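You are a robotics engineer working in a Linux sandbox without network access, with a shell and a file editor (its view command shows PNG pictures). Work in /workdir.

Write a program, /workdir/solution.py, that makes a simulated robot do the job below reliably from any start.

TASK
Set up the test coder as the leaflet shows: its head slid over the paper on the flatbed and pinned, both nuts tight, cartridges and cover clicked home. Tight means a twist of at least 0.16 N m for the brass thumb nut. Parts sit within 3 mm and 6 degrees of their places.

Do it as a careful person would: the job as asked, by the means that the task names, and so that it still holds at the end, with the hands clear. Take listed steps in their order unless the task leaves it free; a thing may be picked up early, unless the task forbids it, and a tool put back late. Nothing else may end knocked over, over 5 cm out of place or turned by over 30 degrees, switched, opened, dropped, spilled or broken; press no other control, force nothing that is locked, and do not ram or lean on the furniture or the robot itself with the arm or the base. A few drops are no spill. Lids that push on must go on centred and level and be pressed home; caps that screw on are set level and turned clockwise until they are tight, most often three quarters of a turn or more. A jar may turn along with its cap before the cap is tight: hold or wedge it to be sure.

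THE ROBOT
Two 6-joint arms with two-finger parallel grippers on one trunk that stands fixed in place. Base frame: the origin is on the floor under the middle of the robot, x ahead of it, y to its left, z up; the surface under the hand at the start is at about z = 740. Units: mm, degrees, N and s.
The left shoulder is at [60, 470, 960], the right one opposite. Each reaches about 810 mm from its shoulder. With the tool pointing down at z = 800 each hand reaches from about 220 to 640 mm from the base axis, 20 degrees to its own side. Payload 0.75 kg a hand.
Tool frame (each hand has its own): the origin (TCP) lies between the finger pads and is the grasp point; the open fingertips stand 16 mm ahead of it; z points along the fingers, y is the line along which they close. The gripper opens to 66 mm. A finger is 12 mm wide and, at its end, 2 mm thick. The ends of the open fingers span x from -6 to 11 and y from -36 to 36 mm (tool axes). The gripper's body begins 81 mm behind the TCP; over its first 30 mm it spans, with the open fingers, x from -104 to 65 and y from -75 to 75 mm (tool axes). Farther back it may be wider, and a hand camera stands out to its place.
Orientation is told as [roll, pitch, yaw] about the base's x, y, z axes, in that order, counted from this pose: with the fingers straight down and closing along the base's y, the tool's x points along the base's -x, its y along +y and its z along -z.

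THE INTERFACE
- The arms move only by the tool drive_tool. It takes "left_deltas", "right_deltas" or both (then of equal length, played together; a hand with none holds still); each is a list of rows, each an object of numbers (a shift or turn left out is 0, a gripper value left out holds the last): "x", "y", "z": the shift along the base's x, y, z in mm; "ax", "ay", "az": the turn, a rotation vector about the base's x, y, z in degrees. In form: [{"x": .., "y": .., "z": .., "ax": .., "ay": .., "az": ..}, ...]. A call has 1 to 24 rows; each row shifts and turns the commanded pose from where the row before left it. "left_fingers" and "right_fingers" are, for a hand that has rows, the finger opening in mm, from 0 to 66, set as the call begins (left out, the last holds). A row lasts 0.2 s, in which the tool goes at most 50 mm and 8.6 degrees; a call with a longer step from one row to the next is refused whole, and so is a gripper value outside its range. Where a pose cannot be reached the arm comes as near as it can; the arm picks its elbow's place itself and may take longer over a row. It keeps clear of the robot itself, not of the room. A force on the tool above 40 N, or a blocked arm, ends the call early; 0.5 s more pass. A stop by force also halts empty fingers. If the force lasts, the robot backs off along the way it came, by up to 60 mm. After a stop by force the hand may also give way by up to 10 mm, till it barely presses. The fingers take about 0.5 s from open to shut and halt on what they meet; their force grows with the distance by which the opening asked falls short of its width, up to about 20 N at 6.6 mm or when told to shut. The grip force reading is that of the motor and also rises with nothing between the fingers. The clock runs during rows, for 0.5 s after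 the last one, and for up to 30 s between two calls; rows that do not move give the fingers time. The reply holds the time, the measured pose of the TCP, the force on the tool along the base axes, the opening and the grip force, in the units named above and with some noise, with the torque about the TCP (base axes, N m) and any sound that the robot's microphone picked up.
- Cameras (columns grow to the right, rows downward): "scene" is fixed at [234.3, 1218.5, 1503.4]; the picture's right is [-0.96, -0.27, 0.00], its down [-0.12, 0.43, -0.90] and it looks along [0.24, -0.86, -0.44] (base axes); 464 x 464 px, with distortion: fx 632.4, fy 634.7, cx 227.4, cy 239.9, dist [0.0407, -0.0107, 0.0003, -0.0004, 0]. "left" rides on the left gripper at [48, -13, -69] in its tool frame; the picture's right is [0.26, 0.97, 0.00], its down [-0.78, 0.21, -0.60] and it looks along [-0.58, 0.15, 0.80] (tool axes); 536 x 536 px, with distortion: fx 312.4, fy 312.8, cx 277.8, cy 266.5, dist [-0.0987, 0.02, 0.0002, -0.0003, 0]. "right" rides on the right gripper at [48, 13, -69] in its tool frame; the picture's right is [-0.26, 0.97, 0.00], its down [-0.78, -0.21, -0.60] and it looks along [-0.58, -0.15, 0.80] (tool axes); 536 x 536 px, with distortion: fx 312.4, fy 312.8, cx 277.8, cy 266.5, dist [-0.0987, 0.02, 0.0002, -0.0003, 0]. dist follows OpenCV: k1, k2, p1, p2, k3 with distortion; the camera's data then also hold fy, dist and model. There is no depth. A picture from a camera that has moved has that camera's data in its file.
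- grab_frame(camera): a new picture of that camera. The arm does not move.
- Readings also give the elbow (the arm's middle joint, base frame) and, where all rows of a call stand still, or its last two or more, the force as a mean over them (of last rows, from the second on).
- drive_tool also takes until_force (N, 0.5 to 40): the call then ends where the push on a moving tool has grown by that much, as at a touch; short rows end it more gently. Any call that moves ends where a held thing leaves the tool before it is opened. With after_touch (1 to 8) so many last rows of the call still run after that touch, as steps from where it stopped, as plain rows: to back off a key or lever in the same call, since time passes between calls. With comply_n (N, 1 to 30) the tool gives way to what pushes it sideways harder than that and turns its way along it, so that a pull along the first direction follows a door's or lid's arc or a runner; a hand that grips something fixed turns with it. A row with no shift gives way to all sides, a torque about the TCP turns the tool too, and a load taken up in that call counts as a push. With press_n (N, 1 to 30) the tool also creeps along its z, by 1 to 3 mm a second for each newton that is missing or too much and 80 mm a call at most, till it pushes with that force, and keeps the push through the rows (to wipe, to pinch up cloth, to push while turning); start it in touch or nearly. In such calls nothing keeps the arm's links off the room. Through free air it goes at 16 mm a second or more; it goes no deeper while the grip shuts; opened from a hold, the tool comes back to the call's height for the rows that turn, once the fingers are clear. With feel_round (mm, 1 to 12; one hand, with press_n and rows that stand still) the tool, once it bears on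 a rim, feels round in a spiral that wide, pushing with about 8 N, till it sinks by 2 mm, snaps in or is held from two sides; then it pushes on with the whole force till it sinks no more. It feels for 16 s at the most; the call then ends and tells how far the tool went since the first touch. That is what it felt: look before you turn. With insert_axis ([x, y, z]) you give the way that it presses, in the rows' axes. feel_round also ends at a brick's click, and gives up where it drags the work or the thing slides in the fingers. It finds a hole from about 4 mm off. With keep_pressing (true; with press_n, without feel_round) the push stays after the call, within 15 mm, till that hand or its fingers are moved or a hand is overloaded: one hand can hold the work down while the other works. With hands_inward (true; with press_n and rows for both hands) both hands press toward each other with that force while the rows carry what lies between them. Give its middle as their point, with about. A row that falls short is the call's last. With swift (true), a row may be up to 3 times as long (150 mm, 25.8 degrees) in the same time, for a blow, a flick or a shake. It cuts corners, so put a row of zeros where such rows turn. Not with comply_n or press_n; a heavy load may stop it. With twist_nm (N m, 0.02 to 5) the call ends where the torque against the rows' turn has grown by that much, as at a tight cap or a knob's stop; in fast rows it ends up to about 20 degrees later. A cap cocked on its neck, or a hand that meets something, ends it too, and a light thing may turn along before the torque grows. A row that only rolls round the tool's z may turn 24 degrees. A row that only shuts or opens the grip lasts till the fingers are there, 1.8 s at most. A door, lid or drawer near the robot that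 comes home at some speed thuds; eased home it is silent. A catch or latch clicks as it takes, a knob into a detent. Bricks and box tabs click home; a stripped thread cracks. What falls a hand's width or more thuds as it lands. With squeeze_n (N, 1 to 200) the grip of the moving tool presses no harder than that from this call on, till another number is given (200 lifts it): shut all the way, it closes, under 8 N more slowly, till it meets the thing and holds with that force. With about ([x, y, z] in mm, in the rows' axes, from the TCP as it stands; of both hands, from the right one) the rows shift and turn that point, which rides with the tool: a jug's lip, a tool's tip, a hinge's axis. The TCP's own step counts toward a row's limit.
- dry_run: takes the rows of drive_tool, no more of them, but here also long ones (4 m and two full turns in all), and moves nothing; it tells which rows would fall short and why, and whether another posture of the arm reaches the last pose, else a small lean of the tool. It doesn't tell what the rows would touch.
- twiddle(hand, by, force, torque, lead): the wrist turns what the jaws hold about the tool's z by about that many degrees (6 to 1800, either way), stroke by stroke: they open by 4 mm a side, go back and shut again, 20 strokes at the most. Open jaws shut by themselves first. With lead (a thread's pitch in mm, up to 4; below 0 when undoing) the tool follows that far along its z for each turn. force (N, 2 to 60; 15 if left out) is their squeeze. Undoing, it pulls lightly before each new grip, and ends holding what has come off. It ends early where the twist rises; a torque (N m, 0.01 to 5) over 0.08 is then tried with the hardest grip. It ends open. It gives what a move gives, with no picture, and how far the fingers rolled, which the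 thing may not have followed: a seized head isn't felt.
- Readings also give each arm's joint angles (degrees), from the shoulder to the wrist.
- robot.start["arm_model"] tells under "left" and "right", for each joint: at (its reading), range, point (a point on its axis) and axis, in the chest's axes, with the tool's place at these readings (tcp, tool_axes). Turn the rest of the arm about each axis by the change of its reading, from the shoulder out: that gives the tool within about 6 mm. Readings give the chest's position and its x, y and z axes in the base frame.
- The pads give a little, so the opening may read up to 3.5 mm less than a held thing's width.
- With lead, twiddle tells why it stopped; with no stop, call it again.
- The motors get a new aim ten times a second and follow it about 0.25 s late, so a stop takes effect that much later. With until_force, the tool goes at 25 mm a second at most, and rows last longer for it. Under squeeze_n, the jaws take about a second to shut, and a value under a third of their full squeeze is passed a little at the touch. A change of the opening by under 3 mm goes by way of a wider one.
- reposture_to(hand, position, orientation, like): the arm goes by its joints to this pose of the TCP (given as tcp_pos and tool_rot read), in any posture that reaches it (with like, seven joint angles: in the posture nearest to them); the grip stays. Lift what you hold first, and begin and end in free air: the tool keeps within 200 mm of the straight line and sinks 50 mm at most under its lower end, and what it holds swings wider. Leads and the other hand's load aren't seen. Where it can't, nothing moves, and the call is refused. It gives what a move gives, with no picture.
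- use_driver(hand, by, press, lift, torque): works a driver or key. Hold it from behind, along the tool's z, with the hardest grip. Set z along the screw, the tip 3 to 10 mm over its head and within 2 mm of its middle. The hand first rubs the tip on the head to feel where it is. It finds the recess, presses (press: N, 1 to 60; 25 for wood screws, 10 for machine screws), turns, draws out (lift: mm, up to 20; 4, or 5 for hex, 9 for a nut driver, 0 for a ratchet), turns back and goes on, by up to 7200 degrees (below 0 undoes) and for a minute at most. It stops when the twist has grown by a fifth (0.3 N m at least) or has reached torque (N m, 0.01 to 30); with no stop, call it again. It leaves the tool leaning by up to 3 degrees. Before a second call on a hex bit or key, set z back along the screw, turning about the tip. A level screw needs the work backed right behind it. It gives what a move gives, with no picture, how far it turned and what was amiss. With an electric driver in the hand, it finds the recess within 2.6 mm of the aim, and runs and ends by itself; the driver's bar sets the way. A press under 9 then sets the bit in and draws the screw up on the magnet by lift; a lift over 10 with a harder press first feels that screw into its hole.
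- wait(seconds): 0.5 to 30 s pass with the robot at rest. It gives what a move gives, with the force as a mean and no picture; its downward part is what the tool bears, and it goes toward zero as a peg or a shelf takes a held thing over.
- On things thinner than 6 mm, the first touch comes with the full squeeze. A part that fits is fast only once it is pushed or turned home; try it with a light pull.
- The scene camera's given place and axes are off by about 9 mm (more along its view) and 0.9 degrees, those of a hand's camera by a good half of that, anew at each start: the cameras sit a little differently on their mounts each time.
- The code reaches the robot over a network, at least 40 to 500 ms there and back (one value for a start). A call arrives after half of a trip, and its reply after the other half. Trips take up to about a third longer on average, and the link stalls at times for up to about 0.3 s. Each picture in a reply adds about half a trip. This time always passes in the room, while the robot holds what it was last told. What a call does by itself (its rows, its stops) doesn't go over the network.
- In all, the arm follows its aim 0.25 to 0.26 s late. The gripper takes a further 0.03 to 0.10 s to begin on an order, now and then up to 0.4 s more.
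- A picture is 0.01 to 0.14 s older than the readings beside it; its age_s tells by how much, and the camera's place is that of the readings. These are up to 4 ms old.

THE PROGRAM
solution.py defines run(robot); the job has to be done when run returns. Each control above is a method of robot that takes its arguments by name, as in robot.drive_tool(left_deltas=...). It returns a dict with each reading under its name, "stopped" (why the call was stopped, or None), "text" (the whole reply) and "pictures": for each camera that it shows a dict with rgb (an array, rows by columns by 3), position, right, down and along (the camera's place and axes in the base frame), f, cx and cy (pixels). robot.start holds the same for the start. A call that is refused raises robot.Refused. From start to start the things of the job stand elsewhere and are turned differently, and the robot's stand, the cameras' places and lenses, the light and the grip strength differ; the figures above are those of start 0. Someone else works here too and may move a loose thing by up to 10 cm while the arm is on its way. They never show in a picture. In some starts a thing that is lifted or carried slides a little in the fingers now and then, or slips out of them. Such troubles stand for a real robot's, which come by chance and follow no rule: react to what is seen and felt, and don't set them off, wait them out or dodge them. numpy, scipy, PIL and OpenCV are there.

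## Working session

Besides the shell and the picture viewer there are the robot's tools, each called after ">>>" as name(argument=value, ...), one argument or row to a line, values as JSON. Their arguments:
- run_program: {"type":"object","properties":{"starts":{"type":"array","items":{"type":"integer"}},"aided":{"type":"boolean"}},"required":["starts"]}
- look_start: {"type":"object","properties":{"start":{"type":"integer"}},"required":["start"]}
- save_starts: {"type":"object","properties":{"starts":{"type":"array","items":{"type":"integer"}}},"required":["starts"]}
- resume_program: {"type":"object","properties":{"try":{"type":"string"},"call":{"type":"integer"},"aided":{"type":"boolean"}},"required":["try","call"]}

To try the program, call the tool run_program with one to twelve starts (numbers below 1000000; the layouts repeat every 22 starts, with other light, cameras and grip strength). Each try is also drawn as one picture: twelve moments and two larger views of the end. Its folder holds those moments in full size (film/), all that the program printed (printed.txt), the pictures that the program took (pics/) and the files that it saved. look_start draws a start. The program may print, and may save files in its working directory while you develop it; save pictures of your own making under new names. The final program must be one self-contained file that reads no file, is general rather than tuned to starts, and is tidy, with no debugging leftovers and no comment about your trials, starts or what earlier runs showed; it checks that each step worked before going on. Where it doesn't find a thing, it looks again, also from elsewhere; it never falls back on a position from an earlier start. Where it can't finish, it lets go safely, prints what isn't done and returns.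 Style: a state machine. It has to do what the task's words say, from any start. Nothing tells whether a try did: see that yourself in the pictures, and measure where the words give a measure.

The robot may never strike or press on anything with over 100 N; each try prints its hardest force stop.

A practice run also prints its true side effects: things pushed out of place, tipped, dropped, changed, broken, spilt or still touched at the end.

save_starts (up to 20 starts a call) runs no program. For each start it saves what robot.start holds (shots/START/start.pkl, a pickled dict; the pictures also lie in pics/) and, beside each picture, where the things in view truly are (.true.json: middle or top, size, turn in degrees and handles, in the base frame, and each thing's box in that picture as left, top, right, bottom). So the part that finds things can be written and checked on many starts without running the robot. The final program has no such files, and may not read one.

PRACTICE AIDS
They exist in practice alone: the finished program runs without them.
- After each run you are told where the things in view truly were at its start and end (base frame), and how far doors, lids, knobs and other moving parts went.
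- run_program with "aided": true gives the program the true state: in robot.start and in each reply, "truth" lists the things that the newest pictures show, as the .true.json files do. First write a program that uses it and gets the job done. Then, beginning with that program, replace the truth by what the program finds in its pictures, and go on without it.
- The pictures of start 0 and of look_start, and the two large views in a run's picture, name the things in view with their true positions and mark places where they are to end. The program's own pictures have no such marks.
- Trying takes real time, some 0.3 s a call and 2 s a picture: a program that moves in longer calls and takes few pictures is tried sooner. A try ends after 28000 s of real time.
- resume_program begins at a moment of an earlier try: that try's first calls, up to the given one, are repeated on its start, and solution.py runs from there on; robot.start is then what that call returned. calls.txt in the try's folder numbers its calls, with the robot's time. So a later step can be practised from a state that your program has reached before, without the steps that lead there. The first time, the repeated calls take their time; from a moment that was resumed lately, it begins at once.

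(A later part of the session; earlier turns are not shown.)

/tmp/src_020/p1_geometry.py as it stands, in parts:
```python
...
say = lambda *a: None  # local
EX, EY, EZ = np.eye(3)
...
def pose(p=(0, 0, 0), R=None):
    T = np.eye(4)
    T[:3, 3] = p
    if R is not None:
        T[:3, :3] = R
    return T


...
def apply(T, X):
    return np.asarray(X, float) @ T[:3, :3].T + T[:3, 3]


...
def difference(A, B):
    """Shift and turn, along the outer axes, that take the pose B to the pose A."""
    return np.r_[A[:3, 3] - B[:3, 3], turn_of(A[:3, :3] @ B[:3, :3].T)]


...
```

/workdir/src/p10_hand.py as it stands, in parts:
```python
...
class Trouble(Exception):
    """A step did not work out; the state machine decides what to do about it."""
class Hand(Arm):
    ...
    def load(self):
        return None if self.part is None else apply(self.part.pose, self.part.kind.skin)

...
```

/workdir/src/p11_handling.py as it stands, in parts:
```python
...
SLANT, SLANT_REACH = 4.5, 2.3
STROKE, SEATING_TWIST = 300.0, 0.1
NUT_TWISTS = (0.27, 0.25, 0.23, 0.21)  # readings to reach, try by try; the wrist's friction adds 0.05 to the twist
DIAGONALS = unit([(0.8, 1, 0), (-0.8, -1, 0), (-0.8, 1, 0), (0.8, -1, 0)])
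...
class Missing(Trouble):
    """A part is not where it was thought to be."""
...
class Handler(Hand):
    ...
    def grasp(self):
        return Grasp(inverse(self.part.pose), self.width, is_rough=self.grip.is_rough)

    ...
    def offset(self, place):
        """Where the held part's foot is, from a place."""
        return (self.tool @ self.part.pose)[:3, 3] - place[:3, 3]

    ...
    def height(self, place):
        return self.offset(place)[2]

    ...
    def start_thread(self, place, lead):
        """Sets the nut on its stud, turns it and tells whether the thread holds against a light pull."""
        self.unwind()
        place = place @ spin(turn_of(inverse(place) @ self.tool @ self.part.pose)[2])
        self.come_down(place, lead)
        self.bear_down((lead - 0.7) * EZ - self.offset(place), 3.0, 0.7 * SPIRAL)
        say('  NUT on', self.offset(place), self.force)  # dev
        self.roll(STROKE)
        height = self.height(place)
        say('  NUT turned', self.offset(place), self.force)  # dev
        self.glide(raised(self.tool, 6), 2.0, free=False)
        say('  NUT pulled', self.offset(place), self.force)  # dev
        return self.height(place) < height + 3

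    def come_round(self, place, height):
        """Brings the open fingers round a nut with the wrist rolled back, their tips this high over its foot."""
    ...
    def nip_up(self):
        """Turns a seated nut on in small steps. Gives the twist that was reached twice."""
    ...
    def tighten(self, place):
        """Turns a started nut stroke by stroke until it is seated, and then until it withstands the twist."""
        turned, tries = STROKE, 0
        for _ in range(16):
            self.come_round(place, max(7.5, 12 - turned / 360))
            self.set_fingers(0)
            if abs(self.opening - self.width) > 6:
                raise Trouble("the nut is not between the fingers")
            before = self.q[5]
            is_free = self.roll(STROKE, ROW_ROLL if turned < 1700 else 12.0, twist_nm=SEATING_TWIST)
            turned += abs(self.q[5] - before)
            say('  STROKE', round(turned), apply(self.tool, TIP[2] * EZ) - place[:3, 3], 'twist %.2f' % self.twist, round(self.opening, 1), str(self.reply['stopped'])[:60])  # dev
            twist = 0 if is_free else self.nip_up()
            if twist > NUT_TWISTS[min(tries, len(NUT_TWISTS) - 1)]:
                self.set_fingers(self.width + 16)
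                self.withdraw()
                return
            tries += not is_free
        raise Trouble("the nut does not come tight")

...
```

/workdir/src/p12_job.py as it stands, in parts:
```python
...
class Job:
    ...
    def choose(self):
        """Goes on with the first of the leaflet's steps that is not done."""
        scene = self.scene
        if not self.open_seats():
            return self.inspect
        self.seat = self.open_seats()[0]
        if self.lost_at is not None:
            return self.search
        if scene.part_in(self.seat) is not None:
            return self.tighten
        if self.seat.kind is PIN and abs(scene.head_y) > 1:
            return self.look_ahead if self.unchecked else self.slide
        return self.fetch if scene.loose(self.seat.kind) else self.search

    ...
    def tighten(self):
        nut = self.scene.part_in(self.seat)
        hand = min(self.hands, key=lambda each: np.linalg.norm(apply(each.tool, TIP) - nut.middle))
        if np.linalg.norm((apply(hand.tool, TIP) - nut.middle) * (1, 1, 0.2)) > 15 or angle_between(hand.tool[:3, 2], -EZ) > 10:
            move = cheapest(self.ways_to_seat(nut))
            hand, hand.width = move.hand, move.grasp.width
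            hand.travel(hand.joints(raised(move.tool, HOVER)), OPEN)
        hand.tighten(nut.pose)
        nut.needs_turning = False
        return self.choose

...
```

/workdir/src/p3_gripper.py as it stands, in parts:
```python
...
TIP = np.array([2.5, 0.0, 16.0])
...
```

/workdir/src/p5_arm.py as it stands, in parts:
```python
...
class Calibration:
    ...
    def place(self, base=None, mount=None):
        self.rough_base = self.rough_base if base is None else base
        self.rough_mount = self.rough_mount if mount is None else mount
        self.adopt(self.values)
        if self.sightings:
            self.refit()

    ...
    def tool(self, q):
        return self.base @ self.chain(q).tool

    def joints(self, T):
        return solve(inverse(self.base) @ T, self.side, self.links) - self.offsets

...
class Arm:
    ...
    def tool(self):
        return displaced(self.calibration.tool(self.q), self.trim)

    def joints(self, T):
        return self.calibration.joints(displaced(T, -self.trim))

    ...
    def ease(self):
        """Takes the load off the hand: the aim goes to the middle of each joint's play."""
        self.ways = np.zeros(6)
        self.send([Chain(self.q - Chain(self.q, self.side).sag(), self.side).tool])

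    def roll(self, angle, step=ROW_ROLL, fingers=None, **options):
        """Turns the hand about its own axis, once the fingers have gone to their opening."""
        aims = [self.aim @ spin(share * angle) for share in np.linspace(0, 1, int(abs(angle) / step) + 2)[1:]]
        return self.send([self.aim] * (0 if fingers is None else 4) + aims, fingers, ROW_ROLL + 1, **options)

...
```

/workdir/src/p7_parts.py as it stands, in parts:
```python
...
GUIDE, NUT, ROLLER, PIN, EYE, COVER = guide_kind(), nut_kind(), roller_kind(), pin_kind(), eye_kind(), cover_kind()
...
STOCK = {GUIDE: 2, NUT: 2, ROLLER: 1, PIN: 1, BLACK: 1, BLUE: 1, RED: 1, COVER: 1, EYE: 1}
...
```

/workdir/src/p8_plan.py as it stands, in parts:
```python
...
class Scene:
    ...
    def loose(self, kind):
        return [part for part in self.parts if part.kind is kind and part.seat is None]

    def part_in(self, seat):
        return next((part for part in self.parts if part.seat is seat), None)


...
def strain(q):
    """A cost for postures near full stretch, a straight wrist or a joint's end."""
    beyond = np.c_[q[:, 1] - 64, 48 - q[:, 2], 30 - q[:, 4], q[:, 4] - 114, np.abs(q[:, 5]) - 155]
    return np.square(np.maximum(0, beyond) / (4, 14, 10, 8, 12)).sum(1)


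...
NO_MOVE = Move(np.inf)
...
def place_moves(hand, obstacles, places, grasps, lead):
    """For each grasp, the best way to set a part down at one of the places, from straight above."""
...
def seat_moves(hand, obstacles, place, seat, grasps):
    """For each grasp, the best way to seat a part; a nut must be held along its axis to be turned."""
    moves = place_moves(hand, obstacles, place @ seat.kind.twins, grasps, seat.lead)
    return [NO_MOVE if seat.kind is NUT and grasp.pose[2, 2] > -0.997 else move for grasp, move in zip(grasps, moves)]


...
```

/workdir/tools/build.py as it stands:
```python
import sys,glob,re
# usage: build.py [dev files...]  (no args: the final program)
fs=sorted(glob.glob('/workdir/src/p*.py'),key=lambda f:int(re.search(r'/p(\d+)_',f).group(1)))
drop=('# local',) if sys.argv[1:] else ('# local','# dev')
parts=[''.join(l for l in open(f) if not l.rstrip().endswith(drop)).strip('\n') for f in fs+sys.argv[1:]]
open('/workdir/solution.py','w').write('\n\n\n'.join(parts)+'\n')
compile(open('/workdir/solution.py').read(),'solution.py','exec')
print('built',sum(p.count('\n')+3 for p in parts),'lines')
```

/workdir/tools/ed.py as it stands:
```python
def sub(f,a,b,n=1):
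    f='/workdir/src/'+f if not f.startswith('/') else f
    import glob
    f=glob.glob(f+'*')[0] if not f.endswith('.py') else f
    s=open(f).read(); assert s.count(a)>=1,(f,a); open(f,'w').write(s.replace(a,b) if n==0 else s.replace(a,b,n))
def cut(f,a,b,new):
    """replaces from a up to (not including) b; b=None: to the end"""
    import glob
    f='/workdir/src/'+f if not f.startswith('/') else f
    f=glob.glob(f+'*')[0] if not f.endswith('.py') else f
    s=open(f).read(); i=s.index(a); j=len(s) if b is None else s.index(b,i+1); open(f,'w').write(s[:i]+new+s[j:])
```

```bash
cd /workdir; cat src/p9_find.py | sed -n 120,260p; grep -n "NUT\|STUD" src/p4_things.py src/p7_parts.py | cut -c1-200; sed -n '/^class Part/,$p' src/p7_parts.py
```

```text
def fit_part(views, kind, T, solids, reaches=(6, 4, 3, 2), spread=RESTING):
    fit = fit_shape(views, kind.shape, T, spread, reaches, pose(apply(T, kind.middle)), solids)
    fit.likeness = likeness(views, kind, fit, solids)
    return fit


def skin_gaps(kind, T, solids):
    """How far points on a part's skin would lie from the solids and the table."""
    skin = apply(T, kind.skin)
    return np.minimum(clearance(skin, solids), skin[:, 2])


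def right_way_round(views, kind, fit, solids):
    """The fit, or that of the part's double if the views bear that out better."""
    def merit(each):
        whites = []
        for view in views if kind.lettering is not None else ():
            _, pixels = seen_points(view, apply(each.pose, kind.lettering), solids + kind.shape.at(each.pose).solids)
            whites += list(np.log(view.sample(view.tones, pixels[None])[0].min(1))) if len(pixels) else []
        return each.evidence - 3 * (skin_gaps(kind, each.pose, solids) < -3).sum() + 100 * np.mean(whites or 0)

    if kind.double is None or kind.lettering is not None and fit.pose[2, 2] > 0.9:
        return fit
    return max(fit, fit_part(views, kind, fit.pose @ kind.double, solids), key=merit)


def fit_seated(views, seat, place, solids):
    """The fit of a part that is in its seat or stuck on its way in, and how much too high it stands."""
    kind, frame = seat.kind, pose(apply(place, seat.kind.middle))
    fits = [fit_shape(views, kind.shape, raised(place, h), (0.7, 0.7, 3, 2, 2, 1), (5, 3, 2), raised(frame, h), solids)
            for h in np.arange(0, seat.lead + 4, 4)]
    fit = likeliest(fits)
    fit = fit if fit.evidence > fits[0].evidence + 0.1 * fits[0].expected else fits[0]
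    return fit, (apply(fit.pose, kind.points) - apply(place, kind.points))[:, 2].max()


def best_guesses(view, kind, poses, solids, count=1, blur=1.3):
    """The poses, each shifted sideways to where it meets the most edges in the view; best first."""
    scale = np.linalg.norm(poses[0][:3, 3] - view.eye) / view.focal[0]
    reach, guesses = 0.5 * kind.radius + 2, []
    moves = grid(*[np.arange(-reach, reach, 1.4 * blur * scale)] * 2, [0], [0], [0], [0])
    for T in poses:
        trace = Trace(view, kind.shape.at(T), solids)
        if (trace.weight > 0.2).sum() > 8:
            for move, merit in zip(*best_moves(trace, np.eye(4), moves, count, int(1.5 * reach / scale), blur)):
                guesses.append((merit / np.sqrt(trace.weight.sum()), shifted(T, move[:3])))
    return [T for _, T in sorted(guesses, key=lambda guess: -guess[0])]


def fit_at_spot(views, kind, stance, spot, solids):
    """The best fit of a part in this stance whose body lies about the spot."""
    view, body = views[0], apply(stance, kind.insides[0].mean(0))
    centre = view.on_level(view.project(spot), ground(spot) + body[2])[0] if len(views) == 1 else spot
    upright = abs(stance[2, 2]) > 0.9
    span = 1 if kind.is_round and upright else 180 if kind in (GUIDE, NUT, ROLLER) or len(kind.twins) == 2 and upright else 360
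    poses = [on_table(*centre[:2], heading, ground(spot)) @ shifted(stance, -body * (1, 1, 0)) for heading in range(0, span, 12)]
    guesses = best_guesses(view, kind, poses, solids, 1 if span > 1 else 3)
    unlike = [T for T in guesses if np.linalg.norm(difference(T, guesses[0])[3:]) > span / 3]
    fits = [fit_part(views, kind, T, solids) for T in guesses[:2 if unlike else 3] + unlike[:2]]
    return right_way_round(views, kind, max(fits, key=lambda fit: fit.likeness), solids) if fits else None


def fit_tumbled(views, kind, spot, solids):
    """The best fit of a part whose body lies about the spot, turned in any way."""
    turns = Rotation.random(300 if kind.is_round or kind is ROLLER else 1200, random_state=0).as_matrix()
    poses = [pose(spot - R @ kind.insides[0].mean(0), R) for R in turns]
    guesses = best_guesses(views[0], kind, poses, solids, blur=2.5)
    fits = [fit_part(views, kind, T, solids, (12, 9, 6, 4), TUMBLED) for T in guesses[:30]]
    fits = [fit_part(views, kind, fit.pose, solids, spread=TUMBLED) for fit in sorted(fits, key=lambda fit: -fit.likeness)[:6]]
    fits = [fit for fit in fits if fit.expected > 40 and -3 < np.percentile(skin_gaps(kind, fit.pose, solids), 5) < 4]
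    return right_way_round(views, kind, max(fits, key=lambda fit: fit.likeness), solids) if fits else None


def find_parts(views, scene, area, witnesses=1, least=0.62):
    """Adds to the scene those of the missing parts that so many of the views show at rest within the area."""
    def missing(colour):
        return [kind for kind in STOCK if kind.colour == colour and sum(part.kind is kind for part in scene.parts) < STOCK[kind]]

    def is_taken(place):
        return clearance(place[None], scene.solids())[0] < 3

    def accept(fit, kind):
        is_free = not is_taken(apply(fit.pose, kind.middle)) and (skin_gaps(kind, fit.pose, coder) < -3).mean() < 0.15
        if is_free and kind in missing(kind.colour):
            scene.parts.append(Part(kind, fit.pose))
            scene.parts[-1].fit = fit  # dev

    coder = scene.coder().solids
    for colour in filter(missing, KEYS):
        heights = (9, 34) if colour in ("yellow", "red", "blue") else (9,)
        spots = colour_spots(views, colour, coder + scene.solids(), area, heights, 8 if colour == "dark" else 6)
        doubtful = []
        for stances in (slice(0, 1), slice(1, None)):
            for spot in spots[:10 if stances.start == 0 else 4]:
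                near = views_of(views, spot, coder + scene.solids()) if missing(colour) and not is_taken(spot) else []
                if len(near) >= witnesses:
                    solids = in_the_way(near, spot, 70, coder + scene.solids())
                    fits = [(fit_at_spot(near, kind, stance, spot, solids), kind)
                            for kind in missing(colour) for stance in kind.stances[stances]]
                    fit, kind = max(fits, key=lambda each: each[0].likeness if each[0] else 0, default=(None, None))
                    if fit and fit.likeness > 0.76:
                        accept(fit, kind)
                    elif fit and fit.likeness > least:
                        doubtful.append((fit, kind))
        for fit, kind in sorted(doubtful, key=lambda each: -each[0].likeness):
            accept(fit, kind)


def find_tumbled(views, scene, kind, area):
    """Adds to the scene a part that has fallen onto the coder, or leans on something."""
    everything, fits = scene.coder().solids + scene.solids(), []
    known = sum(scene.standing(), scene.placed_head())
    views = [view.seen_from(view.pose) for view in views]
    for view in views:
        view.blind = view.blind | grow(view.outline_mask(known), 2)
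    for spot in colour_spots(views, "black" if kind.colour == "dark" else kind.colour, everything, area,
                             (9, 20, 32, 46), max(6, kind.radius / 5))[:4]:
        near = views_of(views, spot, everything)
        if len(near) > 1:
            fits.append(fit_tumbled(near, kind, spot, in_the_way(near, spot, 70, everything)))
            fit = fits[-1]; say('   tumbled', spot, fit and ('%.2f %.2f %.0f' % (fit.likeness, fit.share, fit.expected), to_vector(fit.pose)))  # dev
    fit = max(filter(None, fits), key=lambda fit: fit.likeness, default=None)
    if fit and fit.likeness > 0.6:
        scene.parts.append(Part(kind, rolled_level(fit.pose) if kind is ROLLER else fit.pose))


def rolled_level(T):
    """A roller's pose, turned about its axle so that the axis of its grip is level."""
    axle = T @ pose(ROLLER.middle)
    return axle @ spin(np.arctan2(T[2, 0], T[2, 2]) / RAD, EY) @ pose(-ROLLER.middle)


def find_lodged(views, scene, seat):
    """Adds to the scene a missing part that has fallen into its seat, or part of the way in."""
    if not scene.loose(seat.kind) and scene.part_in(seat) is None:
        fit, _ = fit_seated(views, seat, scene.place_of(seat), scene.coder().solids + scene.solids())
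        if fit.share > 0.62 and fit.expected > 30:
            scene.parts.append(Part(seat.kind, fit.pose))
            scene.parts[-1].is_lodged = True
src/p4_things.py:8:STUD_X, DOWEL_X, STUD_Y, STUD_TOP = -54.6, -22.6, 61.1, 47.0
src/p4_things.py:40:        s.cylinder(STUD_X, side * STUD_Y, 2.9, BED, STUD_TOP, weight=0.5, crease=0, head=0)
src/p4_things.py:41:        s.cylinder(DOWEL_X, side * STUD_Y, 2.9, BED, 34, weight=0.5, crease=0, head=0)
src/p7_parts.py:117:GUIDE, NUT, ROLLER, PIN, EYE, COVER = guide_kind(), nut_kind(), roller_kind(), pin_kind(), eye_kind(), cover_kind()
src/p7_parts.py:119:STOCK = {GUIDE: 2, NUT: 2, ROLLER: 1, PIN: 1, BLACK: 1, BLUE: 1, RED: 1, COVER: 1, EYE: 1}
src/p7_parts.py:130:        self.needs_turning = kind is NUT
src/p7_parts.py:151:SIDES = ((STUD_Y, "left "), (-STUD_Y, "right "))
src/p7_parts.py:152:SEATS = (*(Seat(GUIDE, ((STUD_X + DOWEL_X) / 2, y, BED), STUD_TOP - BED, side) for y, side in SIDES),
src/p7_parts.py:153:         *(Seat(NUT, (STUD_X, y, BED + 16), STUD_TOP - BED - 16, side) for y, side in SIDES),
class Part:
    """A part that has been found. While a hand holds it, `pose` is in that hand's tool frame."""

    def __init__(self, kind, T):
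        self.kind, self.pose = kind, T
        self.holder = None
        self.seat = None
        self.is_lodged = False
        self.needs_turning = kind is NUT

    @property
    def shape(self):
        return self.kind.shape.at(self.pose)

    @property
    def middle(self):
        return apply(self.pose, self.kind.middle)


class Seat:
    """Where a part of some kind is to end, and how far above that it first meets the coder."""

    def __init__(self, kind, place, lead, side=""):
        self.kind, self.pose, self.lead = kind, pose(place), lead
        self.name = side + kind.name
        self.is_on_head = place[0] > 0
        self.clicks = kind in (BLACK, BLUE, RED, COVER)


SIDES = ((STUD_Y, "left "), (-STUD_Y, "right "))
SEATS = (*(Seat(GUIDE, ((STUD_X + DOWEL_X) / 2, y, BED), STUD_TOP - BED, side) for y, side in SIDES),
         *(Seat(NUT, (STUD_X, y, BED + 16), STUD_TOP - BED - 16, side) for y, side in SIDES),
         Seat(ROLLER, (FORK_X, 0, BED), FORK_END_TOP - BED - 7),
         Seat(PIN, (RAIL_X, 0, CARRIAGE_TOP - 28), 28),
         *(Seat(kind, (HOLDER_X, y, BAY_FLOOR), HOLDER_TOP - BAY_FLOOR)
           for kind, y in ((BLACK, BAY_PITCH), (BLUE, 0), (RED, -BAY_PITCH))),
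         Seat(COVER, (HOLDER_X, 0, HOLDER_TOP), BAY_FLOOR + 60 - HOLDER_TOP),
         Seat(EYE, (HOLDER_X, RING_Y, RING_TOP - 22), 22))
ROLLER_IN_RACK = pose((61.5, RACK_Y, 9))
```

```bash
cd /workdir; sed -n 1,12p src/p4_things.py; sed -n '/^def nut_kind/,/^def roller/p' src/p7_parts.py; cat src/p10_hand.py
```

```text
from p3_gripper import *  # local
# ---------------------------------------------------------------------------------------------
# The coder. Its frame has the origin on the table, under the paper's middle line, with x away
# from the robot. All planning is done in this frame.
# ---------------------------------------------------------------------------------------------

BED = 22.9
STUD_X, DOWEL_X, STUD_Y, STUD_TOP = -54.6, -22.6, 61.1, 47.0
FORK_X, FORK_TOP, FORK_END_TOP = -96.7, 44.6, 38.5
RAIL_X, CARRIAGE_TOP = 114.8, 121.7
HOLDER_X, HOLDER_TOP, BAY_FLOOR, BAY_PITCH = 34.4, 68.6, 33.0, 24.05
RING_Y, RING_TOP = 57.15, 64.1
def nut_kind():
    s = Shape(1.5).cylinder(0, 0, 12.8, 6, 17.3).hole(0, 0, 3.1, 17.3).cylinder(0, 0, 7, 0, 6, weight=0.3, head=0)
    grips = [((0, 0, z), EY, 26, cost, PINCH * EZ) for z, cost in ((12, 0), (14, 1.5))]
    return Kind("thumb nut", "yellow", s, grips, ROUND, [(0, 0, 0), (180, 0, 0), (90, 0, 0)])


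def roller_kind():
from p9_find import *  # local
# ---------------------------------------------------------------------------------------------
# A hand: an arm that looks with its camera and finds its way round things.
# ---------------------------------------------------------------------------------------------

PARKED = np.array([0, -15, 100, 0, 95, 0.0])
TRAVEL_ROOM, TRAVEL_HEIGHT = 20.0, 90.0
SLIDING, PIVOTING = (0.8, 0.3, 0.8, 0.15, 0.15, 0.15), (2.0, 0.3, 2.0, 0.3, 3.0, 0.3)
ASKEW = (2.5, 1.0, 2.5, 4, 4, 4)


class Trouble(Exception):
    """A step did not work out; the state machine decides what to do about it."""


class Hand(Arm):
    def __init__(self, robot, name, scene):
        super().__init__(robot, name)
        self.scene = scene
        self.other = None
        self.part, self.grip, self.held_share = None, None, 0.0
        self.is_parked = False
        self.table_tone = np.zeros(3)
        self.last_view = None

    @property
    def is_calibrated(self):
        return len(self.calibration.sightings) >= 4

    def view_of(self, picture):
        view = View(picture)
        self.q = solve(view.told @ inverse(MOUNTS[self.name]), self.side)
        view.q, view.opening, view.table_tone = self.q, self.opening, self.table_tone
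        self.mask_fingers(view)
        view.pose = self.tool @ self.calibration.mount
        self.last_view = view
        return view

    def mask_fingers(self, view):
        view.blind = grow(view.seen_from(self.calibration.mount).outline_mask(finger_solids(view.opening)), 4)

    def snap(self):
        return self.view_of(self.robot.grab_frame(camera=self.name)["pictures"][self.name])

    def find_own_mount(self, views):
        mount, share = find_mount(views, MOUNTS[self.name])
        if share > 0.4:
            self.calibration.place(mount=mount)
            for view in views:
                self.mask_fingers(view)

    def find_coder(self, view):
        """Finds the coder with no earlier knowledge of its place."""
        view.pose = view.told
        fits = [fit_coder(view, self.scene.coder(), guess, search=True) for guess in flatbed_guesses(view)]
        fit = max(fits, key=lambda each: each.share * min(each.expected, 200))
        if fit.share < 0.55 or fit.expected < 150:
            return False
        view.pose = inverse(fit.pose) @ view.told
        level = spin(turn_of(inverse(fit.pose))[2])
        self.calibration.place(shifted(level, (view.eye - apply(level, view.told[:3, 3])) * (1, 1, 0) - TABLE_HEIGHT * EZ))
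        self.calibration.learn(self.q, view.pose, 4 * fit.covariance)
        return True

    def screens(self, but=None):
        """The solids, other than the coder, that may hide something from this hand's camera."""
        return self.scene.solids(but) + ([] if self.part is None else self.part.shape.at(self.tool).solids)

    def orient(self, view, free=True, with_head=True):
        """Corrects the view's pose, and the hand's, by the coder's edges in it."""
        coder = self.scene.coder() if with_head else self.scene.frame
        others = self.screens() + ([] if with_head else self.scene.placed_head().solids)
        fit = fit_coder(view, coder, np.eye(4), others, search=not self.is_calibrated)
        if fit.share < 0.5 and fit.expected > 100 and self.is_calibrated:
            fit = fit_coder(view, coder, np.eye(4), others, search=True)
        view.share, view.expected = fit.share, fit.expected  # dev
        if fit.share < 0.5 or fit.share * fit.expected < 40:
            say('   orient failed %.2f %.0f' % (fit.share, fit.expected))  # dev
            return False
        measured, doubt = inverse(fit.pose) @ view.pose, 4 * fit.covariance
        before = self.tool  # dev
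        if free:
            self.calibration.learn(self.q, measured, doubt)
        tool = self.calibration.tool(self.q)
        predicted, noise = tool @ self.calibration.mount, Calibration.READING_NOISE * (1 if free else 25)
        view.pose = displaced(predicted, noise @ np.linalg.solve(noise + doubt, difference(measured, predicted)))
        self.trim = difference(view.pose @ inverse(self.calibration.mount), tool)
        say('   orient %.2f %.0f' % (fit.share, fit.expected), difference(self.tool, before))  # dev
        return True

    def fit_held(self, view):
        """Corrects where the held part lies, if it has moved. It can slide between the pads, or pivot."""
        part, pinch, views = self.part, pose(PINCH), [view.seen_from(self.calibration.mount)]
        slip = to_vector(inverse(pinch) @ part.pose @ self.grip.pose @ pinch) * (1, 0, 1, 0, 1, 0)

        def fitted(x, z, pivot, spread):
            guess = pinch @ from_vector(slip + (x, 0, z, 0, pivot, 0)) @ inverse(self.grip.pose @ pinch)
            return fit_shape(views, part.kind.shape, guess, spread, (8, 5, 3, 2), pinch)

        best = fitted(0, 0, 0, SLIDING)
        view.held_fit = best.pose  # dev
        has_moved = self.held_share > 0 and (np.linalg.norm(apply(best.pose, part.kind.middle) - part.middle) > 1.2
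                                             or best.share < self.held_share - 0.15)
        if has_moved or best.share < 0.45:
            slid = likeliest(fitted(x, z, 0, SLIDING) for x in (-4, 0, 4) for z in (-4, 0, 4, 8))
            best = slid if slid.evidence > best.evidence + 0.05 * best.expected + 1 else best
            pivoted = likeliest(fitted(0, z, pivot, PIVOTING) for pivot in (0, 7, -7, 15, -15, 28, -28) for z in (0, 5))
            if (pivoted.evidence > best.evidence + 0.1 * best.expected + 1
                    and np.linalg.norm(difference(pivoted.pose, best.pose)[3:]) > 3.5):
                best = pivoted
        elif self.held_share > 0:
            return
        view.held_fit = best.pose  # dev
        say('   held', 'MOVED' * bool(has_moved), '%.2f %.0f' % (best.share, best.expected), to_vector(inverse(pinch) @ view.held_fit @ self.grip.pose @ pinch), 'foot', view.held_fit[:3, 3] - part.pose[:3, 3])  # dev
        if best.share > 0.45:
            part.pose, self.held_share = best.pose, best.share

    def fit_held_askew(self, view):
        """Finds how far a roughly taken part has turned toward lying flat on the pads."""
        part, pinch, views = self.part, pose(PINCH), [view.seen_from(self.calibration.mount)]
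        taken = inverse(self.grip.pose)
        axis = max((sign * taken[:3, :3] @ T[:3, :3] @ axis for T in part.kind.twins for _, axis, _, _ in part.kind.grips
                    for sign in (1, -1)), key=lambda each: each[1])
        guesses = [pinch @ spin(pivot, EY) @ pose(R=turn(share * turn_of(turn_onto(axis, EY)))) @ inverse(pinch) @ taken
                   for share in (0.6, 0, 1) for pivot in (0, 9, -9)]
        best = likeliest(fit_shape(views, part.kind.shape, guess, ASKEW, (12, 8, 5, 3, 2), pinch) for guess in guesses + [part.pose])
        part.pose = best.pose if best.share > 0.5 else guesses[0]
        view.held_fit = part.pose  # dev
        say('   askew %.2f %.0f' % (best.share, best.expected), to_vector(inverse(pinch) @ best.pose @ self.grip.pose @ pinch), 'flat would be', turn_of(turn_onto(axis, EY)))  # dev

    def look(self, free=True, with_head=True):
        view = self.snap()
        if self.part is not None and free:
            (self.fit_held_askew if self.grip.is_rough else self.fit_held)(view)
        if self.calibration.sightings:
            self.orient(view, free, with_head)
        else:
            self.find_coder(view)
        return view

    def sees(self, view, part):
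        """Tells whether the view shows a part about where it should be, and corrects its pose."""
        solids = in_the_way([view], part.middle, part.kind.radius, self.scene.coder().solids + self.screens(part))
        fit = fit_part([view], part.kind, part.pose, solids, (10, 6, 4, 3, 2))
        fit = fit if part.is_lodged else right_way_round([view], part.kind, fit, solids)
        say('   sees', part.kind.name, '%.2f %.2f %.0f' % (fit.likeness, fit.share, fit.expected), difference(fit.pose, part.pose))  # dev
        view.target = (part.kind.name, fit.pose)  # dev
        if fit.likeness > 0.5:
            part.pose = fit.pose
        return fit.likeness > 0.5

    def load(self):
        return None if self.part is None else apply(self.part.pose, self.part.kind.skin)

    def route(self, goal, opening):
        """The postures to swing through on a free way to the goal, or None."""
        obstacles, load = self.scene.obstacles(), self.load()
        ends = np.array([self.q, goal])
        end_rooms = np.minimum(obstacles.room(self, ends, opening, load), TRAVEL_ROOM)
        end_places = self.calibration.tool(ends)[:, :3, 3]
        height = TRAVEL_HEIGHT + (0 if self.part is None else self.part.kind.radius)

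        def is_free(a, b, widening):
            q = np.linspace(a, b, int(np.abs((b - a) * (1, 1, 1, 0.5, 0.5, 0.3)).max() / 2) + 2)
            places = self.calibration.tool(q)[:, :3, 3]
            off = np.linalg.norm(places[:, None] - end_places, axis=2)
            if (places[:, 2] < np.minimum(end_places[:, 2] - 10 + 3 * widening * off, height).min(1)).any():
                return False
            return (obstacles.room(self, q, opening, load) > np.minimum(end_rooms - 3 + widening * off, TRAVEL_ROOM).min(1)).all()

        def stops(q, widening):
            lifted = [q - (0, lift, 0, 0, 0, 0) for lift in (5, 12, 24)]
            lifted += list(self.calibration.joints(np.array([raised(self.calibration.tool(q), up) for up in (30, 65, 110)])))
            drawn_in = [q + (0, -lift, bend, 0, 0, 0) for lift, bend in ((14, 16), (30, 32))] + [np.r_[q[0], PARKED[1:]]]
            return [q] + [p for p in lifted + drawn_in if np.isfinite(p).all() and p[4] < JOINT_HIGH[4] and is_free(q, p, widening)]

        def length(way):
            steps = np.abs(np.diff(way, axis=0))
            return steps.max(1).sum() + 0.1 * steps.sum()

        for widening in (0.15, 0.05):
            for way in sorted(([self.q, a, b, goal] for a, b in itertools.product(stops(self.q, widening), stops(goal, widening))),
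                              key=length):
                if is_free(way[1], way[2], widening):
                    return [b for a, b in zip(way, way[1:]) if np.abs(b - a).max() > 1e-6]
        return None

    def travel(self, goal, opening=None):
        """Goes to a posture round whatever is in the way, with the other hand parked."""
        if not np.isfinite(goal).all():
            raise Trouble("out of the " + self.name + " hand's reach")
        self.other.park()
        self.is_parked = False
        self.trim = np.zeros(6)
        way = self.route(goal, max(self.opening, opening or 0)) if self.scene.is_found else [goal]
        if way is None:
            raise Trouble("no free way for the " + self.name + " hand")
        if way and not self.swing(way, 1.0 if self.part is None else 0.7, opening):
            raise Trouble("the " + self.name + " hand was stopped on its way")

    def park(self):
        if not self.is_parked:
            was, self.other.is_parked = self.other.is_parked, True
            try:
                self.travel(PARKED)
            finally:
                self.other.is_parked = was
            self.is_parked = True

    def withdraw(self, distance=HOVER):
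        """Goes up or back, whichever leaves more room."""
        ways = unit([EZ - back * self.tool[:3, 2] for back in (0, 0.4, 1, 2.5, 20)])
        tools = np.array([[shifted(self.tool, share * distance * way) for share in (0.25, 0.5, 0.75, 1)] for way in ways])
        q = self.joints_of(tools)
        reached = np.isfinite(q).all(2)
        room = np.full(reached.shape, -5.0)
        if reached.any():
            room[reached] = self.scene.obstacles().room(self, q[reached], self.opening, self.load())
        self.leave(distance * ways[np.argmax(np.minimum(room, 4).sum(1) - 0.2 * np.arange(len(ways)))])

    def leave(self, way):
        self.glide(shifted(self.tool, way), 10.0, free=False, rest=0)

    def joints_of(self, tools):
        return np.array([self.joints(T) for T in tools.reshape(-1, 4, 4)]).reshape(tools.shape[:-2] + (6,))

    def outlooks(self, height):
        """Postures from which the camera looks down on this hand's part of the table."""
        placings = grid((280, 380, 480), np.arange(-100, 600, 130), np.arange(-90, 91, 45), (0, 22))
        q = solve(np.array([pose((x, -self.side * y, TABLE_HEIGHT + height), turn(heading * EZ) @ turn(tilt * EY) @ FINGERS_DOWN)
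                            for x, y, heading, tilt in placings]), self.side)
        q = q[within_range(q)]
        q = q[strain(q) < 1]
        return q[self.scene.obstacles().room(self, q, OPEN) > TRAVEL_ROOM] if self.scene.is_found else q

    def sights(self, postures, points):
        """How well each of the points would show from each posture, from 0 to 1."""
        solids = self.scene.coder().solids + self.scene.solids()
        merits = np.zeros((len(postures), len(points)))
        for merit, camera in zip(merits, self.calibration.tool(postures) @ self.calibration.mount):
            view = self.last_view.seen_from(camera)
            index = np.flatnonzero(view.shows(view.project(points), 25))
            index = index[~hidden(view.eye, points[index], solids)]
            merit[index] = np.minimum(1, 420 / np.linalg.norm(points[index] - view.eye, axis=1)) ** 3
        return merits

    def look_round(self, points, need, height=300):
        """Yields views from ever new postures, each showing most of what still needs to be seen."""
        postures = self.outlooks(height)
        marks = self.scene.coder().edges[::25, Shape.PLACE] + 3 * EZ
        merits = self.sights(postures, np.vstack([points, marks]))
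        merits, anchors = merits[:, :len(points)], 0.15 + np.minimum(merits[:, len(points):].mean(1) / 0.35, 1)
        fresh = np.ones(len(postures))
        while fresh.any():
            gains = fresh * np.minimum(merits, need).sum(1) / (1 + np.abs(postures - self.q).max(1) / 200)
            k = np.argmax(gains * (1 if self.is_calibrated else anchors ** 2))
            if gains[k] < 0.004 * len(points) and self.is_calibrated:
                return
            fresh[k] = 0
            self.travel(postures[k], OPEN)
            view = self.look()
            need[:] = np.maximum(0, need - self.sights(self.q[None], points)[0])
            yield view
```

```bash
cd /workdir; cat > /tmp/up.py <<'E'
import pickle,glob,numpy as np
out=[]
for d in sorted(glob.glob('/workdir/runs/024_*')):
    log=pickle.load(open(d+'/log.pkl','rb'))[0]
    prev={}
    for i,(n,k,r,t) in enumerate(log):
        for h in('left','right'):
            if n=='drive_tool' and h+'_deltas' in k and h in prev:
                dz=np.array(r[h+'_tcp_pos'])-prev[h]
                if dz[2]>3 and np.hypot(*dz[:2])<0.4*dz[2] and r[h+'_tcp_pos'][2]<900 and abs(r[h+'_tool_rot'][0])+abs(r[h+'_tool_rot'][1])<15:
                    out.append((r[h+'_contact_force'][2],dz[2],r[h+'_joint angles'][3],d[-2:],i))
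            if h+'_tcp_pos' in r: prev[h]=np.array(r[h+'_tcp_pos'])
f=np.array([o[0] for o in out]); print(len(f),np.percentile(f,[0,1,2,5,10,25,50,75,100]).round(1))
for o in sorted(out)[:16]: print(o)
E
python3 /tmp/up.py
```

```text
514 [-14.1  -6.5  -6.1  -5.7  -5.4  -4.8  -4.3  -3.3  10.3]
(-14.1, np.float64(3.7000000000000455), 41.0, '45', 100)
(-7.3, np.float64(4.399999999999977), 27.2, '49', 99)
(-6.9, np.float64(43.80000000000007), 103.6, '65', 269)
(-6.6, np.float64(45.39999999999998), 116.3, '56', 88)
(-6.6, np.float64(45.39999999999998), 133.3, '53', 415)
(-6.5, np.float64(42.5), 83.4, '54', 286)
(-6.5, np.float64(45.799999999999955), 126.7, '52', 96)
(-6.2, np.float64(47.0), 129.3, '63', 86)
(-6.1, np.float64(42.0), 93.9, '49', 484)
(-6.1, np.float64(43.69999999999993), 90.7, '63', 294)
(-6.1, np.float64(44.5), 113.7, '65', 87)
(-6.1, np.float64(45.299999999999955), 116.3, '63', 379)
(-6.1, np.float64(46.5), 135.1, '49', 637)
(-6.0, np.float64(11.5), 80.7, '56', 137)
(-6.0, np.float64(42.0), 85.6, '45', 436)
(-6.0, np.float64(42.89999999999998), 72.9, '63', 207)
```

```bash
cd /workdir; PYTHONPATH=tools python3 - <<'E'
from ed import *
sub('p11_','''        say('  NUT on', self.offset(place), self.force)  # dev
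        self.roll(STROKE)
''','''        say('  NUT on', self.offset(place), self.force)  # dev
        if self.height(place) > lead + 4:
            return False
        self.roll(STROKE)
''')
sub('p11_','''        return self.height(place) < height + 3
''','''        return self.height(place) < height + 2 or self.force[2] < -HELD_PULL
''')
sub('p11_','''STROKE, SEATING_TWIST = 300.0, 0.1
''','''STROKE, SEATING_TWIST, HELD_PULL = 300.0, 0.1, 8.0
''')
sub('p11_','''            twist = 0 if is_free else self.nip_up()
            if twist''','''            is_seated = not is_free and self.opening > self.width - 6
            if is_seated and self.nip_up()''')
sub('p11_','''            if is_seated and self.nip_up() > NUT_TWISTS''','''            if is_seated and self.nip_up() > NUT_TWISTS''')
sub('p11_','''            tries += not is_free
''','''            tries += is_seated
''')
sub('p8_','''    """For each grasp, the best way to seat a part; a nut must be held along its axis to be turned."""
    moves = place_moves(hand, obstacles, place @ seat.kind.twins, grasps, seat.lead)
    return [NO_MOVE if seat.kind is NUT and grasp.pose[2, 2] > -0.997 else move for grasp, move in zip(grasps, moves)]
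''','''    """For each grasp, the best way to seat a part. A nut must be held along its axis, by an arm that is at ease."""
    moves = place_moves(hand, obstacles, place @ seat.kind.twins, grasps, seat.lead)
    if seat.kind is NUT:
        moves = [NO_MOVE if grasp.pose[2, 2] > -0.997 else move for grasp, move in zip(grasps, moves)]
        for move in moves:
            move.cost += 4 * strain(hand.calibration.joints(move.tool[None]))[0] if move.cost < np.inf else 0
    return moves
''')
sub('p9_','''    if not scene.loose(seat.kind) and scene.part_in(seat) is None:
        fit, _''','''    if sum(part.kind is seat.kind for part in scene.parts) < STOCK[seat.kind] and scene.part_in(seat) is None:
        fit, _''')
sub('p12_','''        if scene.part_in(self.seat) is not None:
            return self.tighten
''','''        for nut in scene.loose(NUT) if self.seat.kind is NUT and scene.part_in(self.seat) is None else ():
            if np.linalg.norm(difference(nut.pose, self.seat.pose) * (1, 1, 0.3, 0.2, 0.2, 0)) < 5:
                nut.seat, nut.pose = self.seat, self.seat.pose
        if scene.part_in(self.seat) is not None:
            return self.tighten
''')
E
sed -n '/def tighten/,/does not come tight/p' src/p11_handling.py; grep -n "def difference" -A6 src/p1_geometry.py
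```

```text
    def tighten(self, place):
        """Turns a started nut stroke by stroke until it is seated, and then until it withstands the twist."""
        turned, tries = STROKE, 0
        for _ in range(16):
            self.come_round(place, max(7.5, 12 - turned / 360))
            self.set_fingers(0)
            if abs(self.opening - self.width) > 6:
                raise Trouble("the nut is not between the fingers")
            before = self.q[5]
            is_free = self.roll(STROKE, ROW_ROLL if turned < 1700 else 12.0, twist_nm=SEATING_TWIST)
            turned += abs(self.q[5] - before)
            say('  STROKE', round(turned), apply(self.tool, TIP[2] * EZ) - place[:3, 3], 'twist %.2f' % self.twist, round(self.opening, 1), str(self.reply['stopped'])[:60])  # dev
            is_seated = not is_free and self.opening > self.width - 6
            if is_seated and self.nip_up() > NUT_TWISTS[min(tries, len(NUT_TWISTS) - 1)]:
                self.set_fingers(self.width + 16)
                self.withdraw()
                return
            tries += is_seated
        raise Trouble("the nut does not come tight")
68:def difference(A, B):
69-    """Shift and turn, along the outer axes, that take the pose B to the pose A."""
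70-    return np.r_[A[:3, 3] - B[:3, 3], turn_of(A[:3, :3] @ B[:3, :3].T)]
71-
72-
73-def displaced(T, d):
74-    return pose(T[:3, 3] + d[:3], turn(d[3:]) @ T[:3, :3])
```

```bash
cd /workdir; PYTHONPATH=tools python3 - <<'E'
from ed import *
sub('p11_','''    def tighten(self, place):
        """Turns a started nut stroke by stroke until it is seated, and then until it withstands the twist."""
        turned, tries = STROKE, 0
        for _ in range(16):
            self.come_round(place, max''','''    def tighten(self, nut):
        """Turns a started nut stroke by stroke until it is seated, and then until it withstands the twist."""
        turned, tries = STROKE, 0
        for _ in range(16):
            self.come_round(nut.pose, max''')
sub('p11_','''raise Trouble("the nut is not between the fingers")''','''raise Missing(nut, nut.middle, "is not between the fingers")''')
sub('p11_','''apply(self.tool, TIP[2] * EZ) - place[:3, 3], 'twist''','''apply(self.tool, TIP[2] * EZ) - nut.pose[:3, 3], 'twist''')
sub('p12_','''hand.tighten(nut.pose)''','''hand.tighten(nut)''')
E
python3 tools/build.py dev/rec.py; cut -c1-260 /tmp/drop.txt
```

```text
built 2650 lines
0 L18 blue cart stance 2 [-30. 193.  43.]  | L2.7 | L0.1 fit OK t=6
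Giving up: there is nowhere to set the lock pin down
Giving up: there is nowhere to set the lock pin down
1 L10 lock pin stance 0 [114. -40.  33.]  | R27.3~ !!where to set the lock pin down !!where to set the lock pin down !!where to set the lock pin down !!where to set the lock pin down !!where to set the lock pin down !!where to set the lock pin down !!where to 
2 L18 thumb nut stance 2 [-129.  -29.   13.]  | R2.2~ | R2.1 | L0.3 fit OK t=76
3 L17 paper gui stance 0 [-71. -61.  31.]  | R3.3 fit OK t=1
4 L15 photo eye stance 0 [ 36. -90.  47.]  | R0.1 | L0.1 fit OK t=11
5 L14 red cartr stance 1 [ 6. 81. 33.]  | L5.8~ | R3.4 fit OK t=282
6 L9 lock pin stance 0 [ -80. -268.   10.]  | R3.8 fit OK t=26
7 L20 black car stance 2 [ 43. 104.  43.]  | L1.9 fit OK t=34
8 L15 thumb nut stance 1 [ 155. -169.    9.]  | R3.4~ | R2.3~ | R2.4~ | R2.4~ | R2.4~ | R2.4~ | R2.3~ | R2.4~ | R2.4~ !!be taken where it seems to lie FAIL t=1264
9 L9 cover stance 5 [225. 315.  25.]  | L0.0 | L0.0 | L0.0 | L0.0 | L0.3 | L2.3 fit OK t=45
10 L17 photo eye stance 0 [116. -41.  47.]  | R3.5~ | L0.1 fit OK t=181
11 L2 paper gui stance 0 [ -25. -190.    8.]  | R3.1 fit OK t=3
12 L13 thumb nut stance 0 [ -75. -194.    9.]  | R0.4 fit OK t=3
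13 L19 cover stance 5 [-35. 380.  25.]  | L0.0 | L0.0 | L0.0 | L0.0 | L0.1 | L0.0 | L0.3 | L2.3 fit OK t=63
14 L3 cover stance 1 [ -6. 220.  47.]  !!be taken where it seems to lie FAIL t=0
15 L20 blue cart stance 1 [ 16. 162.  33.]  | L3.0 fit OK t=3
16 L11 black car stance 1 [ 48. 200.  33.]  | L3.4 fit OK t=2
17 L16 cover stance 3 [185.  68.  38.]  | L6.6~ | L2.3 fit OK t=28
18 L19 roller stance 0 [-83.  -7.  34.]  | L0.6 fit OK t=0
19 L12 roller stance 0 [  -0. -124.   34.]  | R0.6 fit OK t=0
20 L19 thumb nut stance 1 [ 123. -148.    9.]  | R3.8~ !!no free way for the right hand | R3.8~ | R2.4~ | R2.3~ | R2.4~ | R2.4~ | R2.4~ | R3.0~ | R2.3~ | R2.4~ !!be taken where it seems to lie FAIL t=491
Giving up: there is nowhere to set the red cartridge down
Giving up: there is nowhere to set the red cartridge down
21 L6 red cartr stance 1 [67. 77. 33.]  | L13.8~ !! to set the red cartridge down !! to set the red cartridge down !! to set the red cartridge down !! to set the red cartridge down !! to set the red cartridge down !! to set the red cartridge down !! to set the
22 L16 roller stance 0 [  -3. -216.   11.]  | L1.1 fit OK t=1
23 L0 blue cart stance 1 [-79. 168.  33.]  | R3.4 fit OK t=3
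24 L8 thumb nut stance 1 [ 108. -159.    9.]  | R3.3~ | R2.4~ | R2.4~ | R2.3~ | R2.4~ | R2.4~ | R2.4~ | R2.3~ | R2.4~ !!be taken where it seems to lie FAIL t=402
25 L11 paper gui stance 0 [ 18. -42.  31.]  | R0.7 fit OK t=1
26 L18 lock pin stance 0 [223. 190.  10.]  | L3.0~ | L3.4 fit OK t=16
27 L0 blue cart stance 1 [-47. 156.  33.]  | L0.8 | R3.4 fit OK t=5
28 L14 cover stance 3 [ -9. 110.  61.]  | L2.4 fit OK t=2
29 L20 paper gui stance 1 [ 15. -45.  34.]  | R1.4 | R4.8 fit OK t=5
30 L2 thumb nut stance 0 [ -83. -217.    9.]  | R0.8 | L0.3 fit OK t=8
31 L12 cover stance 4 [138. 331.  38.]  | L2.3 | L0.3 fit OK t=5
32 L19 paper gui stance 1 [ -84. -154.   11.]  | R3.0 | R5.6 fit OK t=5
33 L19 roller stance 0 [ -14. -107.   34.]  | R0.6 fit OK t=0
34 L1 paper gui stance 0 [16. 24. 31.]  | L1.8 fit OK t=1
35 L2 thumb nut stance 0 [ -19. -153.    9.]  | R0.4 fit OK t=3
36 L8 paper gui stance 0 [ -33. -170.    8.]  | R1.0 fit OK t=1
37 L3 blue cart stance 2 [-28. 119.  43.]  | R1.2 | R0.0 fit OK t=6
38 L5 lock pin stance 0 [ 19. -67.  33.]  | R4.0~ | R3.8 fit OK t=48
39 L21 lock pin stance 0 [  70. -280.   10.]  | R2.8 | R3.6 fit OK t=8
40 L12 red cartr stance 1 [-43.   3.  33.]  | L1.8 | L3.4 fit OK t=7
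41 L14 photo eye stance 1 [-104.  -88.   35.]  | R3.6~ | L2.8 fit OK t=59
42 L1 red cartr stance 1 [ 67. 217.  33.]  | L3.4 fit OK t=2
43 L11 blue cart stance 2 [-112.  299.   20.]  | L2.4 | L0.3 fit OK t=4
44 L14 paper gui stance 1 [ -19. -216.   11.]  | R4.9 fit OK t=2
45 L20 black car stance 1 [ 29. 153.  33.]  | L4.0 fit OK t=2
46 L11 cover stance 4 [130. 393.  38.]  | L1.9 | L0.3 fit OK t=7
47 L2 red cartr stance 1 [-55. 159.  33.]  | L3.4 fit OK t=2
48 L2 roller stance 0 [  21. -220.   11.]  | R0.8 fit OK t=0
49 L0 thumb nut stance 0 [ -55. -109.   32.]  | R0.3 fit OK t=3
50 L17 red cartr stance 1 [ 11. 179.  33.]  | L0.6 | L3.4 fit OK t=6
51 L8 photo eye stance 2 [  31. -222.   24.]  | R0.3 | R0.3 | R0.4 | R0.4 | R0.4 | R0.6 | R0.3 | R0.7 | R0.3 !!be taken where it seems to lie FAIL t=46
52 L21 black car stance 1 [ -9. 134.  33.]  | R2.2 | R0.0 fit OK t=5
53 L16 paper gui stance 0 [ 64. -13.  31.]  | L3.4 fit OK t=1
```

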